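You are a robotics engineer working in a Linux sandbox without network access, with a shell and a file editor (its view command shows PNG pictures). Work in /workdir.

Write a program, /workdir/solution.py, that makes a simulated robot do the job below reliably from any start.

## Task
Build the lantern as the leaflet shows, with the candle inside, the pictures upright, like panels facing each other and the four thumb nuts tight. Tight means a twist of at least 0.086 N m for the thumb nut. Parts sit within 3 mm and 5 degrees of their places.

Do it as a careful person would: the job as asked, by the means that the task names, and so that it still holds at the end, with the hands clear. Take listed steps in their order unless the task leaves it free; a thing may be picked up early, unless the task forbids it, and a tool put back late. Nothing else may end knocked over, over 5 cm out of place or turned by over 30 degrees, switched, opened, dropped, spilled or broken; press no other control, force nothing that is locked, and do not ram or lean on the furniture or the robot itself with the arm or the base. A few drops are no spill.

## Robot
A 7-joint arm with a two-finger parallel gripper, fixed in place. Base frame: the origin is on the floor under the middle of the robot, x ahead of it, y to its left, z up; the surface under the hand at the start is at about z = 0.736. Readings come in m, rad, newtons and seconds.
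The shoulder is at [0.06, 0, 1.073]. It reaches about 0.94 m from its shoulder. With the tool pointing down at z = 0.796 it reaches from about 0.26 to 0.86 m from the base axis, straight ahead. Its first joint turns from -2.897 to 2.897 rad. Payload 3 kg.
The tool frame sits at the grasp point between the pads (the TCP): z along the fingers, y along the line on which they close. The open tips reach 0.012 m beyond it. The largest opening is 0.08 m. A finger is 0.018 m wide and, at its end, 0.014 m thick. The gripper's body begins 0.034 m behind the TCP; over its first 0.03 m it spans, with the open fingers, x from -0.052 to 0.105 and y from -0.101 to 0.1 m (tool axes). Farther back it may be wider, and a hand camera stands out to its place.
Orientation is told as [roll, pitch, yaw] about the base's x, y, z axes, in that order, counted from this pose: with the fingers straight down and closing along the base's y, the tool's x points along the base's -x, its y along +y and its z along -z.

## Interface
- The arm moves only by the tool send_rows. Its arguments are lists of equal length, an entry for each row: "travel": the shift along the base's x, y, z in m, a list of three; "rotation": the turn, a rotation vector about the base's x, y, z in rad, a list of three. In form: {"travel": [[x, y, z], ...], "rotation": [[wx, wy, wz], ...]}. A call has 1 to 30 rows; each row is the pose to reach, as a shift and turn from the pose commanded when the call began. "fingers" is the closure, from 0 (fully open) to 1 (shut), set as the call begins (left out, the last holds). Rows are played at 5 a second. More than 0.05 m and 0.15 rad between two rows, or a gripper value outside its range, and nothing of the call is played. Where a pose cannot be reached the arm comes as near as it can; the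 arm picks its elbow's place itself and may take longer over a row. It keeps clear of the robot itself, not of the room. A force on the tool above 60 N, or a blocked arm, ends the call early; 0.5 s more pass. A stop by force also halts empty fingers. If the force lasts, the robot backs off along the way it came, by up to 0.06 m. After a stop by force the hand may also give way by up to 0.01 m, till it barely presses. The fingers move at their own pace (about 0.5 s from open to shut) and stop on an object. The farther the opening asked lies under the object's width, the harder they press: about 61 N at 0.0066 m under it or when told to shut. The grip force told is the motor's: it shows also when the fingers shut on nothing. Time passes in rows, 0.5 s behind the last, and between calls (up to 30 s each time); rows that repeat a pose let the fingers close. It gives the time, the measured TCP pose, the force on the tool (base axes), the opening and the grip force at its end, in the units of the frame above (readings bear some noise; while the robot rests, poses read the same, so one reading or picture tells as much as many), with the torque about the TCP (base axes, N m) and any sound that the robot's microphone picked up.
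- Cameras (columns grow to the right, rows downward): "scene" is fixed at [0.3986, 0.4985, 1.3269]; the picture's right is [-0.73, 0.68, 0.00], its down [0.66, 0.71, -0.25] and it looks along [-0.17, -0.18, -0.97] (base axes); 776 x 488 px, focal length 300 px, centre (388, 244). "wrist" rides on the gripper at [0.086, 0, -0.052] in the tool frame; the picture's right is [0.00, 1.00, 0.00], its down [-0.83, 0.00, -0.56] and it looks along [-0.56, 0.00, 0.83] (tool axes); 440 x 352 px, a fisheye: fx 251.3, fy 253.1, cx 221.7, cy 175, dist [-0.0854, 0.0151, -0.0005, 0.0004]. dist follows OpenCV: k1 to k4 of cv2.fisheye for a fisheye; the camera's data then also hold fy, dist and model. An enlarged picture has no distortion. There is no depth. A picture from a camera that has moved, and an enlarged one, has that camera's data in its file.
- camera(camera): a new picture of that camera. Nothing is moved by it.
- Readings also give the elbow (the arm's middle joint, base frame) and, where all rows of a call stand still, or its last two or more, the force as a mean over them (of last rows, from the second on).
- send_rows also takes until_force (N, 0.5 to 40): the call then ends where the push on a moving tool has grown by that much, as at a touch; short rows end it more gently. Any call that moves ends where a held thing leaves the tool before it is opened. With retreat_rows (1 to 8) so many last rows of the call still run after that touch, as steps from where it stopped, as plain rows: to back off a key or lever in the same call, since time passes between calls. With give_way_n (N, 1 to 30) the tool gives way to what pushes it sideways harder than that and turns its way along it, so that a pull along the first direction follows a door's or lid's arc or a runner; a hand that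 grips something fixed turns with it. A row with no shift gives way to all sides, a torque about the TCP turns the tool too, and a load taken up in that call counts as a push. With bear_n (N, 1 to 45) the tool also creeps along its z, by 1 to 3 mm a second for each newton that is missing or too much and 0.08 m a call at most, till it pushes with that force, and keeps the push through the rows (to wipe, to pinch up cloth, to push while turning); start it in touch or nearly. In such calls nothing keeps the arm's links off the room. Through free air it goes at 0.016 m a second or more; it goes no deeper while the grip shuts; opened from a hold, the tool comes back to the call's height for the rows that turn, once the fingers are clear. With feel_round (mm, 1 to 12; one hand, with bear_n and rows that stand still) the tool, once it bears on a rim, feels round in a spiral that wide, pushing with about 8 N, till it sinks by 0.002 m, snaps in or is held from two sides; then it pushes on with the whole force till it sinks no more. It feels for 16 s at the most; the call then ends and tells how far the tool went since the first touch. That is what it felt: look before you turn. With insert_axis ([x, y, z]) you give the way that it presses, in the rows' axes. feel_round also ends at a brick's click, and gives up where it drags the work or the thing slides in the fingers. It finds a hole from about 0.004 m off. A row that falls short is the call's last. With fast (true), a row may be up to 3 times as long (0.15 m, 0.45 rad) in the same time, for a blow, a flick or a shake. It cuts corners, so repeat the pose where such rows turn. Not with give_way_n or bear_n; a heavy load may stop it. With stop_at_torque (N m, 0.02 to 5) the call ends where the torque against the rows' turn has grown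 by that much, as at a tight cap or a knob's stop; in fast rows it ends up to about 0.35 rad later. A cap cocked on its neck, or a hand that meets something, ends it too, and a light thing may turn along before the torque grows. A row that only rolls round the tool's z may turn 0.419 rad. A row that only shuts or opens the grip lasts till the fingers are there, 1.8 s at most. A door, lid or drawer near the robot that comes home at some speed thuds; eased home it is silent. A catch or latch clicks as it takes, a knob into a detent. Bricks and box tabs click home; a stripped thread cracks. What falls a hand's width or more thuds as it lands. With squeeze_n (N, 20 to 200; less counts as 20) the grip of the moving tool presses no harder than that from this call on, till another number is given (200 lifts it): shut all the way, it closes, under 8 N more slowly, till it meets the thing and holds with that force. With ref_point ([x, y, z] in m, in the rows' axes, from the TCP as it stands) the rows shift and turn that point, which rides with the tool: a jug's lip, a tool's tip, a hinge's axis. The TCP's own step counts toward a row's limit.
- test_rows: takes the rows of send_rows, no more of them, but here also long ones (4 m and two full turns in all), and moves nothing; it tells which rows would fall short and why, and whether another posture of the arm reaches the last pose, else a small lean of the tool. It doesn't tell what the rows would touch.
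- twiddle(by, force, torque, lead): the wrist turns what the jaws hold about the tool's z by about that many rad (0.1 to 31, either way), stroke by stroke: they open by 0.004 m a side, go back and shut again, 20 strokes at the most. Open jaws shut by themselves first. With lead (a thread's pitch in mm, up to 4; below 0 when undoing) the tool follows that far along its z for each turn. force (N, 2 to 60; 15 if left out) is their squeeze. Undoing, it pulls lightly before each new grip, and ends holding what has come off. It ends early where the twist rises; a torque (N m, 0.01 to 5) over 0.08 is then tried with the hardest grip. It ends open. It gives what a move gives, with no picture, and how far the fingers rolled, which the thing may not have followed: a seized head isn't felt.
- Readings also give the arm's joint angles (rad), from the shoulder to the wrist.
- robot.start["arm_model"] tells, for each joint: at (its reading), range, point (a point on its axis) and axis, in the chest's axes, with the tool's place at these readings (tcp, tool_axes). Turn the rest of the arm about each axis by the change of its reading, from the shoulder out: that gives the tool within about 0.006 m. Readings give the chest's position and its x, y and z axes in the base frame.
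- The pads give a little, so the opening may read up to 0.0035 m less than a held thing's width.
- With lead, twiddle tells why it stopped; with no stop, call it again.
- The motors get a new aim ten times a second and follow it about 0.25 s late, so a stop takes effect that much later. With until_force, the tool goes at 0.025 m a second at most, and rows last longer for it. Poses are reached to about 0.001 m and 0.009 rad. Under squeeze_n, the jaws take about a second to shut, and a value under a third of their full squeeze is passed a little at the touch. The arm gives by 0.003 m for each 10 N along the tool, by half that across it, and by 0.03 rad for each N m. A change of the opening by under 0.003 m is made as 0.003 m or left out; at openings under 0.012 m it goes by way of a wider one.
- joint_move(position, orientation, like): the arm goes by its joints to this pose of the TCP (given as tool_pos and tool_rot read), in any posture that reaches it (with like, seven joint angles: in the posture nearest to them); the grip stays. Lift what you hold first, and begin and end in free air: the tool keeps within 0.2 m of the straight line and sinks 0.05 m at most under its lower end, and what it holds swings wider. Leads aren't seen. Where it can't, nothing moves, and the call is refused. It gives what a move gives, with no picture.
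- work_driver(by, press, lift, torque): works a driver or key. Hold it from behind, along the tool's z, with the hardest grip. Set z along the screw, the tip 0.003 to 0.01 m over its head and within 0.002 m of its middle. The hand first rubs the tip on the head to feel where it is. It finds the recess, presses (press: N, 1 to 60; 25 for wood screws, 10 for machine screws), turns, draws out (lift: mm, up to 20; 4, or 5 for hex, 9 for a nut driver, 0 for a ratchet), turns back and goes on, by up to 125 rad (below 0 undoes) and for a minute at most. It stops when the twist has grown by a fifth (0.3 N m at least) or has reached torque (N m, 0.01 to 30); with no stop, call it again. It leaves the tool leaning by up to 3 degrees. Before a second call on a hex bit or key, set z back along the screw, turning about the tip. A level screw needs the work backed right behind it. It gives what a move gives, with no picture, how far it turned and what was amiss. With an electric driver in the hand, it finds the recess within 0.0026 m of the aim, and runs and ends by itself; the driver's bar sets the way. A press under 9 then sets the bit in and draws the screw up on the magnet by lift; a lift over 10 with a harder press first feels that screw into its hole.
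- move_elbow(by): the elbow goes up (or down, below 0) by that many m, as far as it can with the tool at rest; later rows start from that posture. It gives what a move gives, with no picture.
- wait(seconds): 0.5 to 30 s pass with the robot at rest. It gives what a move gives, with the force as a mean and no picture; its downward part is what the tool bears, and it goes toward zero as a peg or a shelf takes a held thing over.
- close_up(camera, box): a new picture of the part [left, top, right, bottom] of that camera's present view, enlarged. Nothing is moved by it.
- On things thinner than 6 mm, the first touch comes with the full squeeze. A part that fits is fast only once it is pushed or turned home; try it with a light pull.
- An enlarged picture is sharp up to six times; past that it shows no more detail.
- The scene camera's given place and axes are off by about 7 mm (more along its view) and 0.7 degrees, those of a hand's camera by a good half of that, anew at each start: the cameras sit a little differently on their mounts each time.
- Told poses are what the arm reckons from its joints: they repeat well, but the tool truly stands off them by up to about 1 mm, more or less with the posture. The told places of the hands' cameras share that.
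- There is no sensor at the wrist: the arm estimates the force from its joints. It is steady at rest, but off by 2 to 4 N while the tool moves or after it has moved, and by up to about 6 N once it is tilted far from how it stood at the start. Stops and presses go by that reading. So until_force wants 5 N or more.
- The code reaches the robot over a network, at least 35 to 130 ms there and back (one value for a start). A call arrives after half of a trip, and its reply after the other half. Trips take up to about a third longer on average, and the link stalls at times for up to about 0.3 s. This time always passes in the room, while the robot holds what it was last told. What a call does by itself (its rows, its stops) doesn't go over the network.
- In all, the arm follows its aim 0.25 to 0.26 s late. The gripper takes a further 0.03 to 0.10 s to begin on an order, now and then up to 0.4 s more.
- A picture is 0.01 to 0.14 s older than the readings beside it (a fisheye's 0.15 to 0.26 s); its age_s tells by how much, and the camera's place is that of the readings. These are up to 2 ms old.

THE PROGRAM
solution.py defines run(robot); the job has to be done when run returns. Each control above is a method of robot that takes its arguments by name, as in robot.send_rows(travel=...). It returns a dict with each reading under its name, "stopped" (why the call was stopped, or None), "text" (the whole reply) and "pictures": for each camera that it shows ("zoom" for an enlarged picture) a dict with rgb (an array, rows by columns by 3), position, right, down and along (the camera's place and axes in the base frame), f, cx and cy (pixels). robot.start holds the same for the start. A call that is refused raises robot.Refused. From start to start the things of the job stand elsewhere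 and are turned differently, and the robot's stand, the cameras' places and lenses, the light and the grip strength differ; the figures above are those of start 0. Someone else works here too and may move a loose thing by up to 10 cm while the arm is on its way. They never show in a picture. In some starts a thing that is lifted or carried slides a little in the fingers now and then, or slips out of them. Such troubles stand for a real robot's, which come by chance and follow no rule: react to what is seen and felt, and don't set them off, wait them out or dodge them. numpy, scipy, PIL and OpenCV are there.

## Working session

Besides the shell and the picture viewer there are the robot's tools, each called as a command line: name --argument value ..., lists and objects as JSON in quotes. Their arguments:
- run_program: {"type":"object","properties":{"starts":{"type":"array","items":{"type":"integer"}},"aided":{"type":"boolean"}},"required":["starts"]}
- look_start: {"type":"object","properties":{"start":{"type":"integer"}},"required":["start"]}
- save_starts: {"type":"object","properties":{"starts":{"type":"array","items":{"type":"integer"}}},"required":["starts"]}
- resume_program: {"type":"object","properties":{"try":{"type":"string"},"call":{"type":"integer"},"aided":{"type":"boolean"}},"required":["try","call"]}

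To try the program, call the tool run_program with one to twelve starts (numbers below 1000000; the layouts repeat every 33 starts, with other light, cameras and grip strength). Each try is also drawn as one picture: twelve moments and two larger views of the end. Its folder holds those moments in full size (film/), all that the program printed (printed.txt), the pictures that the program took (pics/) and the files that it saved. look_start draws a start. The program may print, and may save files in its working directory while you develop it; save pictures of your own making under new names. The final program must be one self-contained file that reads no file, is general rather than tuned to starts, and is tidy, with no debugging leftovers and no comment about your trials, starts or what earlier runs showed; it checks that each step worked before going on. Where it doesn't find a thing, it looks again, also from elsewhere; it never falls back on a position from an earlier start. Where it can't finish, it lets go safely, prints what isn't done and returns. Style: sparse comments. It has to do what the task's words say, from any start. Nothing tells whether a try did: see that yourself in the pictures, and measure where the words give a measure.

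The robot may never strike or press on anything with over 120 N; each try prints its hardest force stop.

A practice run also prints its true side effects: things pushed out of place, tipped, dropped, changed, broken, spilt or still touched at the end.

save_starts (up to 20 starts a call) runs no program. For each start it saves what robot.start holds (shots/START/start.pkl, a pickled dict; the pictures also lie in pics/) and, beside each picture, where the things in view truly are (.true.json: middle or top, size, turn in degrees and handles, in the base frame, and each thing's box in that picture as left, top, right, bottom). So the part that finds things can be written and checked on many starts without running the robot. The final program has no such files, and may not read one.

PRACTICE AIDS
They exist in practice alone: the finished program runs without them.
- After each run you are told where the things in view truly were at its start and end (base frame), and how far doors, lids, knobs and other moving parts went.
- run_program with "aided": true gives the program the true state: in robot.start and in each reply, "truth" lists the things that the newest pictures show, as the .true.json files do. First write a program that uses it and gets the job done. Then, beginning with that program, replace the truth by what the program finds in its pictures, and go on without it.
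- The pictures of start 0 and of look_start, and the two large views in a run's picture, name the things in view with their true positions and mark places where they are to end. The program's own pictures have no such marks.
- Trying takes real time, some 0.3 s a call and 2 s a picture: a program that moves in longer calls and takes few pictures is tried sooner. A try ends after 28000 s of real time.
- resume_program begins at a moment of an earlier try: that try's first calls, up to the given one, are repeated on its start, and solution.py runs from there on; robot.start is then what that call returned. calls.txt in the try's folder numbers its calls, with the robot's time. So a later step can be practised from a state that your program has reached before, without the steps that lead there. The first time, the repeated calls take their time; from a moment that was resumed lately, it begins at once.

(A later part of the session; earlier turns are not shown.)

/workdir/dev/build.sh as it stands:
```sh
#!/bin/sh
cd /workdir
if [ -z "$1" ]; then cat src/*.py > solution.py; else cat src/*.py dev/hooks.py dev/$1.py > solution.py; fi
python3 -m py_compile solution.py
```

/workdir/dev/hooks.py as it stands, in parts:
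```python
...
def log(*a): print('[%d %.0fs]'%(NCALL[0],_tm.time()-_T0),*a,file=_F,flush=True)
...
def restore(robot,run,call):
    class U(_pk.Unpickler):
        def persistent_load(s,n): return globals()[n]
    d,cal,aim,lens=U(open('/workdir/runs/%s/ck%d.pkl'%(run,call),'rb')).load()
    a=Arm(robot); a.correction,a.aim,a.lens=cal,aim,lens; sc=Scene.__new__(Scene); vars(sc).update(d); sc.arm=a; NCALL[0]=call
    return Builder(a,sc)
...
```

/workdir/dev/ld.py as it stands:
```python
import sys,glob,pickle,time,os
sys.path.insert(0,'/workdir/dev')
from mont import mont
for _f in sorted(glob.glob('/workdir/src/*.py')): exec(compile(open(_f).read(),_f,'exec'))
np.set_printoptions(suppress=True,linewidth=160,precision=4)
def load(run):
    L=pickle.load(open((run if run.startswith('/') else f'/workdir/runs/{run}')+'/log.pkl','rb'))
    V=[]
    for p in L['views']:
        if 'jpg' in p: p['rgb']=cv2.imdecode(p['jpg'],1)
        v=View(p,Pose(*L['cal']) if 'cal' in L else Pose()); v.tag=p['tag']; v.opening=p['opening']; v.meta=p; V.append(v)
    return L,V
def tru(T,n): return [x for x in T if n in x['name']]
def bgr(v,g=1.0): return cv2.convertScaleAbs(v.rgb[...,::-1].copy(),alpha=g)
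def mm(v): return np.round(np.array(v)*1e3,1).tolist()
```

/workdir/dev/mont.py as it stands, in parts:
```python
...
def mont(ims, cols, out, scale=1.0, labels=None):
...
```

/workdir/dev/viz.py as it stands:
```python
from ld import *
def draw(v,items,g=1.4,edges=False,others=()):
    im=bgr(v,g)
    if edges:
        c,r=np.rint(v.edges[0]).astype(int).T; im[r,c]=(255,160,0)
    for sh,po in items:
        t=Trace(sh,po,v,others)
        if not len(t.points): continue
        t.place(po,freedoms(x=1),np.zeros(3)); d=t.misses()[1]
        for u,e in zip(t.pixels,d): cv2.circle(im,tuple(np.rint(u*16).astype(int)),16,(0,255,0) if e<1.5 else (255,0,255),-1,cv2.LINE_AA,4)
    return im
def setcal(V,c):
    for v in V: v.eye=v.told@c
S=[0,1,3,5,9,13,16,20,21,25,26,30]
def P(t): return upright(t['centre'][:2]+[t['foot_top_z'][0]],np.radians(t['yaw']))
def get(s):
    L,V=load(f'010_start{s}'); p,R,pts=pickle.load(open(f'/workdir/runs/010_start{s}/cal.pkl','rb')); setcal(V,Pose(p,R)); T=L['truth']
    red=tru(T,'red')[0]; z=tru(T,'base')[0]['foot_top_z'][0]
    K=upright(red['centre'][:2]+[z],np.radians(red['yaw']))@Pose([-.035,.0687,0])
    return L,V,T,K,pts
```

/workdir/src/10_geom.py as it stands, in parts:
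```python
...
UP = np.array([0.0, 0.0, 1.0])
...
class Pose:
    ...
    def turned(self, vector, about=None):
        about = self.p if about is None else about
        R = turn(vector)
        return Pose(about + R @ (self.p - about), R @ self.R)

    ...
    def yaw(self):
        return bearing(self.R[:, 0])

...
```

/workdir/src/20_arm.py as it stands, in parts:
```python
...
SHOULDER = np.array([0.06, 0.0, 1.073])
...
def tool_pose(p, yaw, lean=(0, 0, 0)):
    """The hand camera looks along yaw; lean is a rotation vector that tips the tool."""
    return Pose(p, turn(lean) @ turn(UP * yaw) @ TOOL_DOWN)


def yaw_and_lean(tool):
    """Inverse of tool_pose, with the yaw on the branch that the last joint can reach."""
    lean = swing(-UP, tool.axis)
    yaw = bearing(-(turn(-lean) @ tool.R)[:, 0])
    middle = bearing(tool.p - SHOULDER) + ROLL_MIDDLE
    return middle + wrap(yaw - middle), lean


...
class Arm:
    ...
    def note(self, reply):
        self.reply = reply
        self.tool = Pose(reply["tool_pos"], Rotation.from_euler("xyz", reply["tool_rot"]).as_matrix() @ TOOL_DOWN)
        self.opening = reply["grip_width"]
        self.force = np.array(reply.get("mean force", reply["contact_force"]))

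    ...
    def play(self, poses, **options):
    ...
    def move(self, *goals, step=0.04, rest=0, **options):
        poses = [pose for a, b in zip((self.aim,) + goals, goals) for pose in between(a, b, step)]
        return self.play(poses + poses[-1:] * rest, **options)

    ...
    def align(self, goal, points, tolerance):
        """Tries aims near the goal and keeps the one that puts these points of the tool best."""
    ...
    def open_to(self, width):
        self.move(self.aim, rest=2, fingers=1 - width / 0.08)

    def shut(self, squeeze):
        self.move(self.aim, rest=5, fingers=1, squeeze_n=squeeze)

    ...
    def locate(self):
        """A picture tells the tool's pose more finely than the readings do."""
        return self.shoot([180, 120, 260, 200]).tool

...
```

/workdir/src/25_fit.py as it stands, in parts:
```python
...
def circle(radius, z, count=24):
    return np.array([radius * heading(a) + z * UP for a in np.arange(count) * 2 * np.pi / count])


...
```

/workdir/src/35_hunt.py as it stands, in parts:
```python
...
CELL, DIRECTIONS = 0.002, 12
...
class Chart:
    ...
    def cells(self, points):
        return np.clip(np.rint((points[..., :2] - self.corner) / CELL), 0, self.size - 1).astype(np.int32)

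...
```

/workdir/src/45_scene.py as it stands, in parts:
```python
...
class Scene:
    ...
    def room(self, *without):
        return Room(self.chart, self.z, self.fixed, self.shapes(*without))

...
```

```bash
cd /workdir && cat > dev/e4.py <<'E'
def main(robot):
    b=restore(robot,'019_start0',330); a,sc,h=b.arm,b.scene,b.hand; NCALL[0]=339
    def truth():
        T=robot.close_up(camera='wrist',box=[40,0,400,352]).get('truth'); return [t['yaw'] for t in T if 'base' in t['name'] or 'nut' in t['name'] and t['centre'][2]>.8]
    def rd(n=3): return [a.reply['ft_torque'][2]]+[robot._r.wait(seconds=.5)['ft_torque'][2] for _ in range(n)]
    t=a.locate(); a.aim=t; a.align(tool_pose(t.p,yaw_and_lean(t)[0]),np.zeros((1,3)),.0006)
    for d in [.3,.4,.3,.2]+[.1]*9:
        a.shut(35); z=rd(1)
        a.move(a.aim.turned(-UP*d),rest=1); x=rd(); w=a.opening; f=a.force
        a.open_to(.026); y=rd(); log('RD',z,x,y,'twist %.3f'%(np.mean(x)-np.mean(y)),truth(),'%.3f'%(a.locate().yaw),w,f-a.force)
E
dev/build.sh e4
```

```text
(no output)
```

resume_program --try "019_start0" --call 339 --aided true

```text
start 0: the program ran to its end; ended at 808 s after 159 calls; force stops 0; side effects: none; picture: runs/023_start0/film.png
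truly, at the start (base frame, m): lantern base middle [0.467, 0.509, 0.817], turned -11.0 degrees; battery candle middle [0.613, 0.524, 0.769], turned 157.0 degrees; lantern roof middle [0.266, 0.473, 0.758], turned -8.0 degrees; grooved post middle [0.207, 0.604, 0.806], turned -8.0 degrees; red lantern panel middle [0.309, 0.589, 0.804], turned -8.0 degrees; grooved post middle [0.213, 0.649, 0.806], turned -8.0 degrees; cream lantern panel middle [0.315, 0.633, 0.804], turned -8.0 degrees; grooved post middle [0.219, 0.693, 0.806], turned -8.0 degrees; red lantern panel middle [0.321, 0.678, 0.804], turned -8.0 degrees; grooved post middle [0.225, 0.738, 0.806], turned -8.0 degrees; cream lantern panel middle [0.327, 0.722, 0.804], turned -8.0 degrees; thumb nut middle [0.444, 0.35, 0.745], turned 43.0 degrees; thumb nut middle [0.443, 0.689, 0.745], turned -63.0 degrees; thumb nut middle [0.535, 0.291, 0.745], turned -29.0 degrees; thumb nut middle [0.46, 0.629, 0.745], turned -61.0 degrees; small pitcher middle [0.126, 0.507, 0.763], turned -7.0 degrees
truly, at the end (base frame, m): lantern base middle [0.449, 0.502, 0.817], turned -26.0 degrees; lantern roof middle [0.449, 0.502, 0.903], turned -26.0 degrees; grooved post middle [0.519, 0.525, 0.818], turned 64.0 degrees; red lantern panel middle [0.474, 0.548, 0.82], turned 153.0 degrees; grooved post middle [0.426, 0.572, 0.818], turned 62.0 degrees; cream lantern panel middle [0.403, 0.526, 0.82], turned 64.0 degrees; grooved post middle [0.379, 0.479, 0.818], turned 65.0 degrees; thumb nut middle [0.444, 0.35, 0.745], turned 43.0 degrees; thumb nut middle [0.443, 0.689, 0.745], turned -63.0 degrees; thumb nut middle [0.426, 0.572, 0.901], turned -163.0 degrees; thumb nut middle [0.46, 0.629, 0.745], turned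 -61.0 degrees; parts rack middle [0.283, 0.662, 0.752], turned -8.0 degrees; leaflet middle [0.391, 0.865, 0.868], turned -4.0 degrees; tea strainer middle [0.139, 0.591, 0.75], turned -7.0 degrees; small pitcher middle [0.126, 0.507, 0.763], turned -7.0 degrees; clay teapot middle [0.086, 0.426, 0.759], turned -7.0 degrees
```

```bash
cd /workdir && grep RD runs/023_start0/log.txt
```

```text
[347 30s] RD [-0.12, -0.13] [0.03, 0.03, 0.05, 0.05] [0.03, 0.06, 0.04, 0.05] twist -0.005 [-11.0, -62.0] -2.255 0.0165 [0.09 0.18 0.19]
[352 55s] RD [0.05, 0.04] [-0.11, -0.09, -0.11, -0.1] [-0.07, -0.09, -0.1, -0.09] twist -0.015 [-11.0, -85.0] -2.656 0.0165 [ 0.07 -0.01  0.02]
[357 82s] RD [-0.08, -0.1] [-0.02, -0.04, -0.03, -0.03] [-0.02, -0.04, -0.02, -0.05] twist 0.003 [-11.0, -103.0] -2.955 0.0165 [-0.17  0.17  0.03]
[362 105s] RD [-0.05, -0.04] [-0.14, -0.12, -0.1, -0.13] [-0.08, -0.05, -0.04, -0.05] twist -0.067 [-11.0, -114.0] 3.130 0.0165 [-0.17  1.11  0.03]
[367 129s] RD [-0.05, -0.03] [-0.06, -0.08, -0.08, -0.05] [-0.08, -0.08, -0.06, -0.07] twist 0.005 [-11.0, -120.0] 3.034 0.0165 [-0.19 -0.1   0.6 ]
[372 153s] RD [-0.08, -0.1] [-0.04, -0.03, -0.06, -0.06] [-0.09, -0.08, -0.05, -0.08] twist 0.027 [-11.0, -126.0] 2.928 0.0165 [-0.24 -1.48  1.46]
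[377 177s] RD [-0.09, -0.06] [-0.08, -0.07, -0.12, -0.14] [-0.13, -0.13, -0.15, -0.14] twist 0.035 [-11.0, -131.0] 2.826 0.0165 [-0.19  0.21  0.79]
[382 202s] RD [-0.12, -0.19] [0.03, 0.01, -0.04, -0.04] [0.0, 0.0, 0.02, 0.02] twist -0.020 [-11.0, -136.0] 2.732 0.0165 [-0.35  0.11  2.2 ]
[387 228s] RD [-0.02, -0.02] [0.16, 0.04, 0.0, 0.03] [-0.05, -0.06, -0.06, -0.06] twist 0.115 [-11.0, -142.0] 2.631 0.0165 [-0.62 -0.22  0.88]
[392 255s] RD [-0.08, -0.03] [0.05, 0.0, -0.03, -0.01] [-0.03, -0.06, -0.03, -0.06] twist 0.048 [-12.0, -147.0] 2.525 0.0165 [ 0.69 -0.68  0.24]
[397 282s] RD [-0.06, 0.01] [0.16, 0.1, 0.04, 0.01] [-0.18, -0.15, -0.17, -0.17] twist 0.245 [-15.0, -152.0] 2.433 0.0165 [2.96 0.55 0.82]
[402 308s] RD [-0.1, -0.12] [-0.04, -0.15, -0.16, -0.2] [-0.2, -0.2, -0.19, -0.19] twist 0.057 [-21.0, -158.0] 2.330 0.0165 [-0.05 -0.89  0.76]
[407 334s] RD [-0.14, -0.13] [-0.09, -0.05, -0.12, -0.06] [-0.23, -0.22, -0.23, -0.21] twist 0.143 [-26.0, -163.0] 2.229 0.0165 [ 1.73 -1.44  0.05]
```

```bash
cd /workdir
cat > dev/off.py <<'E'
from viz import *
SHAPES={k:v for k,v in list(globals().items()) if isinstance(v,Shape)}
def _nm(s): return next((k for k,v in SHAPES.items() if v is s),None)
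def ck(path):
    class U(pickle.Unpickler):
        def persistent_load(s,n): return globals()[n]
    d,cal,aim,lens=U(open(path,'rb')).load(); sc=Scene.__new__(Scene); vars(sc).update(d); sc.arm=None; return sc
def dump(sc,path):
    d=dict(vars(sc)); d.pop('arm')
    class P(pickle.Pickler):
        def persistent_id(s,o): return _nm(o) if isinstance(o,Shape) else o.__name__ if any(o is c for c in (Thing,Pose,Chart)) else None
    with open(path,'wb') as f: P(f).dump((d,None,None,None))
def plot(sc,extra=()):
    h=sc.room().heights; im=cv2.applyColorMap(np.uint8(np.clip(np.sqrt(h/.28)*255,0,255)),cv2.COLORMAP_VIRIDIS); im[(sc.inland<0)&(h==0)]=0
    c=tuple(int(v) for v in (SHOULDER[:2]-sc.chart.corner)/CELL)
    for r in (.38,.78): cv2.circle(im,c,int(r/CELL),(255,255,255),1)
    for pts in extra: cv2.polylines(im,[sc.chart.cells(pts)],True,(0,0,255),2)
    return im[::-1][40:-40,40:-40].copy()
if __name__=='__main__':
    for s in S:
        L,V,T,K,pts=get(s); setcal(V,Pose())
        class A:
            tool=Pose()
            def shut(s,n):pass
            def look(s,*a): return V[-1]
        Scene.find_rack=lambda s:(K,V[3:5]); Scene.survey=lambda s:V[5:-1]
        sc=Scene(A()); dump(sc,f'/workdir/scenes/{s}.pkl'); print(s,len(sc.nuts))
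E
mkdir -p scenes; cd dev; python3 off.py; python3 -c "
from off import *
mont([plot(ck(f'/workdir/scenes/{s}.pkl')) for s in S],4,'/workdir/v/a.png',1,S)"
```

```text
0 4
1 4
3 4
5 4
9 4
13 4
16 4
20 4
21 4
25 4
26 4
30 4
```

View /workdir/v/a.png

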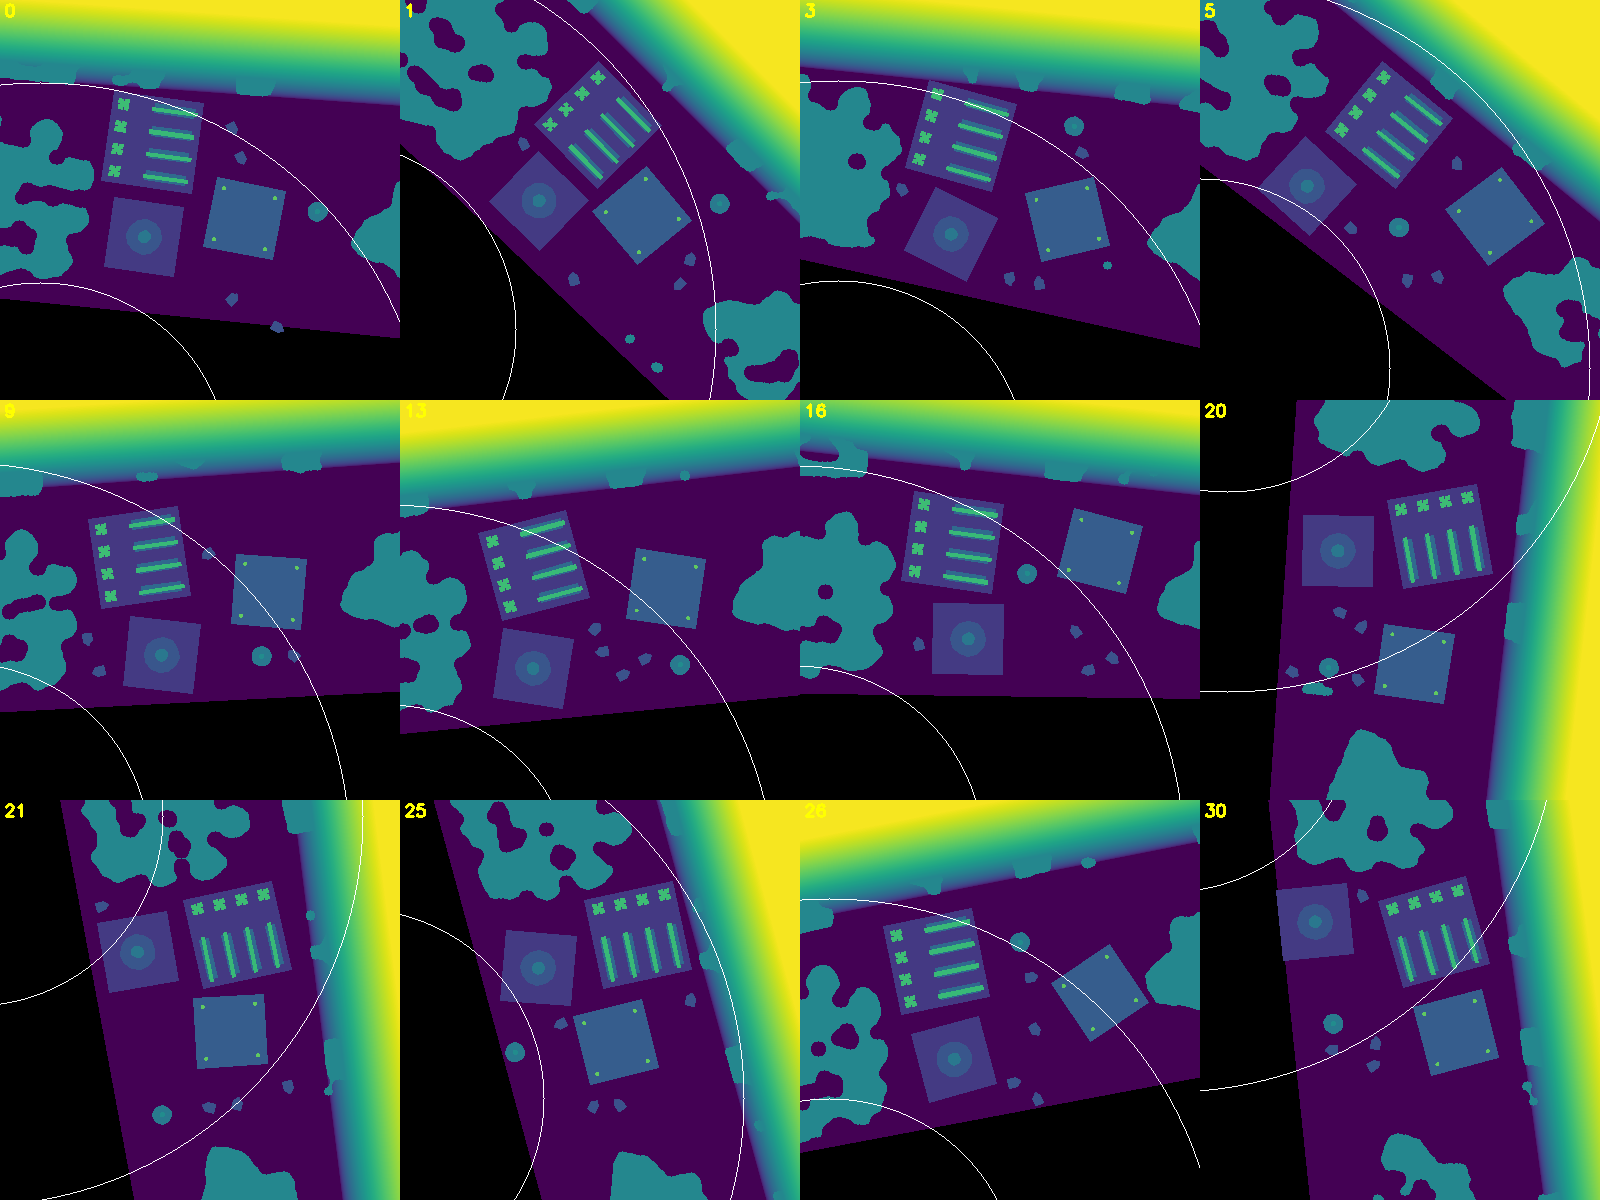

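```bash
cd /workdir && cat > dev/e4.py <<'E'
def main(robot):
    b=restore(robot,'019_start0',330); a,sc,h=b.arm,b.scene,b.hand; NCALL[0]=339
    def truth():
        T=robot.close_up(camera='wrist',box=[40,0,400,352]).get('truth'); return [t['yaw'] for t in T if 'base' in t['name'] or 'nut' in t['name'] and t['centre'][2]>.8]
    def tw(**k):
        a.note(robot.twiddle(**k)); a.aim=a.locate(); log('RD',k,a.reply['stopped'],a.reply.get('fingers rolled'),a.reply.get('strokes'),truth(),a.reply['time'])
    def own(tq,n=8,d=.03):
        a.shut(40); s=a.play([a.aim.turned(-UP*d*k) for k in range(1,n+1)],**({'stop_at_torque':tq} if tq else {})); a.open_to(.027); a.aim=a.locate(); log('RD own',tq,s,truth(),a.reply['time'])
    tw(by=8,lead=1.0,force=15)
    for tq in (.06,.1,.1,.14,.14,.18,.18): own(tq)
    own(None,5,-.1)
    for k in range(5): tw(by=.2,lead=1.0,force=60,torque=.17)
E
dev/build.sh e4
```

```text
(no output)
```

resume_program --try "019_start0" --call 339 --aided true

```text
start 0: the program ran to its end; ended at 761 s after 58 calls; force stops 0; side effects: none; picture: runs/024_start0/film.png
truly, at the start (base frame, m): lantern base middle [0.467, 0.509, 0.817], turned -11.0 degrees; battery candle middle [0.613, 0.524, 0.769], turned 157.0 degrees; lantern roof middle [0.266, 0.473, 0.758], turned -8.0 degrees; grooved post middle [0.207, 0.604, 0.806], turned -8.0 degrees; red lantern panel middle [0.309, 0.589, 0.804], turned -8.0 degrees; grooved post middle [0.213, 0.649, 0.806], turned -8.0 degrees; cream lantern panel middle [0.315, 0.633, 0.804], turned -8.0 degrees; grooved post middle [0.219, 0.693, 0.806], turned -8.0 degrees; red lantern panel middle [0.321, 0.678, 0.804], turned -8.0 degrees; grooved post middle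 [0.225, 0.738, 0.806], turned -8.0 degrees; cream lantern panel middle [0.327, 0.722, 0.804], turned -8.0 degrees; thumb nut middle [0.444, 0.35, 0.745], turned 43.0 degrees; thumb nut middle [0.443, 0.689, 0.745], turned -63.0 degrees; thumb nut middle [0.535, 0.291, 0.745], turned -29.0 degrees; thumb nut middle [0.46, 0.629, 0.745], turned -61.0 degrees; small pitcher middle [0.126, 0.507, 0.763], turned -7.0 degrees
truly, at the end (base frame, m): lantern base middle [0.465, 0.512, 0.817], turned -16.0 degrees; lantern roof middle [0.465, 0.512, 0.903], turned -17.0 degrees; grooved post middle [0.43, 0.577, 0.818], turned 72.0 degrees; grooved post middle [0.401, 0.477, 0.818], turned 75.0 degrees; thumb nut middle [0.444, 0.35, 0.745], turned 43.0 degrees; thumb nut middle [0.443, 0.689, 0.745], turned -63.0 degrees; thumb nut middle [0.43, 0.577, 0.901], turned -148.0 degrees; parts rack middle [0.283, 0.662, 0.752], turned -8.0 degrees; leaflet middle [0.391, 0.865, 0.868], turned -4.0 degrees; tea strainer middle [0.139, 0.591, 0.75], turned -7.0 degrees; small pitcher middle [0.126, 0.507, 0.763], turned -7.0 degrees; caddy lid middle [0.073, 0.674, 0.744], turned -7.0 degrees; clay teapot middle [0.086, 0.426, 0.759], turned -7.0 degrees; tea towel middle [0.807, 0.485, 0.755], its own corners [[0.816, 0.574, 0.738], [0.9, 0.527, 0.737], [0.867, 0.537, 0.77], [0.733, 0.424, 0.737]], 25% lying open
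```

```bash
cd /workdir && grep "RD\|Error" runs/024_start0/log.txt
```

```text
[342 68s] RD {'by': 8, 'lead': 1.0, 'force': 15} it turns too hard, or the strokes slip, at about 0.34 N m 3.351 5 [-16.0, -148.0] 681.7
[347 78s] RD own 0.06 stopped in row 2: the torque grew by the amount asked; the commanded pose is now the measured one [-16.0, -148.0] 686.1
[352 88s] RD own 0.1 stopped in row 2: the torque grew by the amount asked; the commanded pose is now the measured one [-16.0, -148.0] 690.5
[357 98s] RD own 0.1 stopped in row 2: the torque grew by the amount asked; the commanded pose is now the measured one [-16.0, -147.0] 694.9
[362 108s] RD own 0.14 stopped in row 2: the torque grew by the amount asked; the commanded pose is now the measured one [-16.0, -148.0] 699.4
[367 118s] RD own 0.14 stopped in row 2: the torque grew by the amount asked; the commanded pose is now the measured one [-16.0, -148.0] 703.8
[372 128s] RD own 0.18 stopped in row 2: the torque grew by the amount asked; the commanded pose is now the measured one [-16.0, -148.0] 708.1
[377 138s] RD own 0.18 stopped in row 2: the torque grew by the amount asked; the commanded pose is now the measured one [-16.0, -148.0] 712.8
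[382 152s] RD own None None [-15.0, -119.0] 717.9
[385 163s] RD {'by': 0.2, 'lead': 1.0, 'force': 60, 'torque': 0.17} None 0.209 1 [-15.0, -131.0] 722.5
[388 176s] RD {'by': 0.2, 'lead': 1.0, 'force': 60, 'torque': 0.17} None 0.209 1 [-16.0, -142.0] 727.2
[391 199s] RD {'by': 0.2, 'lead': 1.0, 'force': 60, 'torque': 0.17} the twist at the wrist rose to the torque asked for 0.017 2 [-16.0, -143.0] 738.3
[394 223s] RD {'by': 0.2, 'lead': 1.0, 'force': 60, 'torque': 0.17} the twist at the wrist rose to the torque asked for 0.017 2 [-16.0, -144.0] 749.7
[397 248s] RD {'by': 0.2, 'lead': 1.0, 'force': 60, 'torque': 0.17} the twist at the wrist rose to the torque asked for 0.017 2 [-16.0, -148.0] 761.4
```

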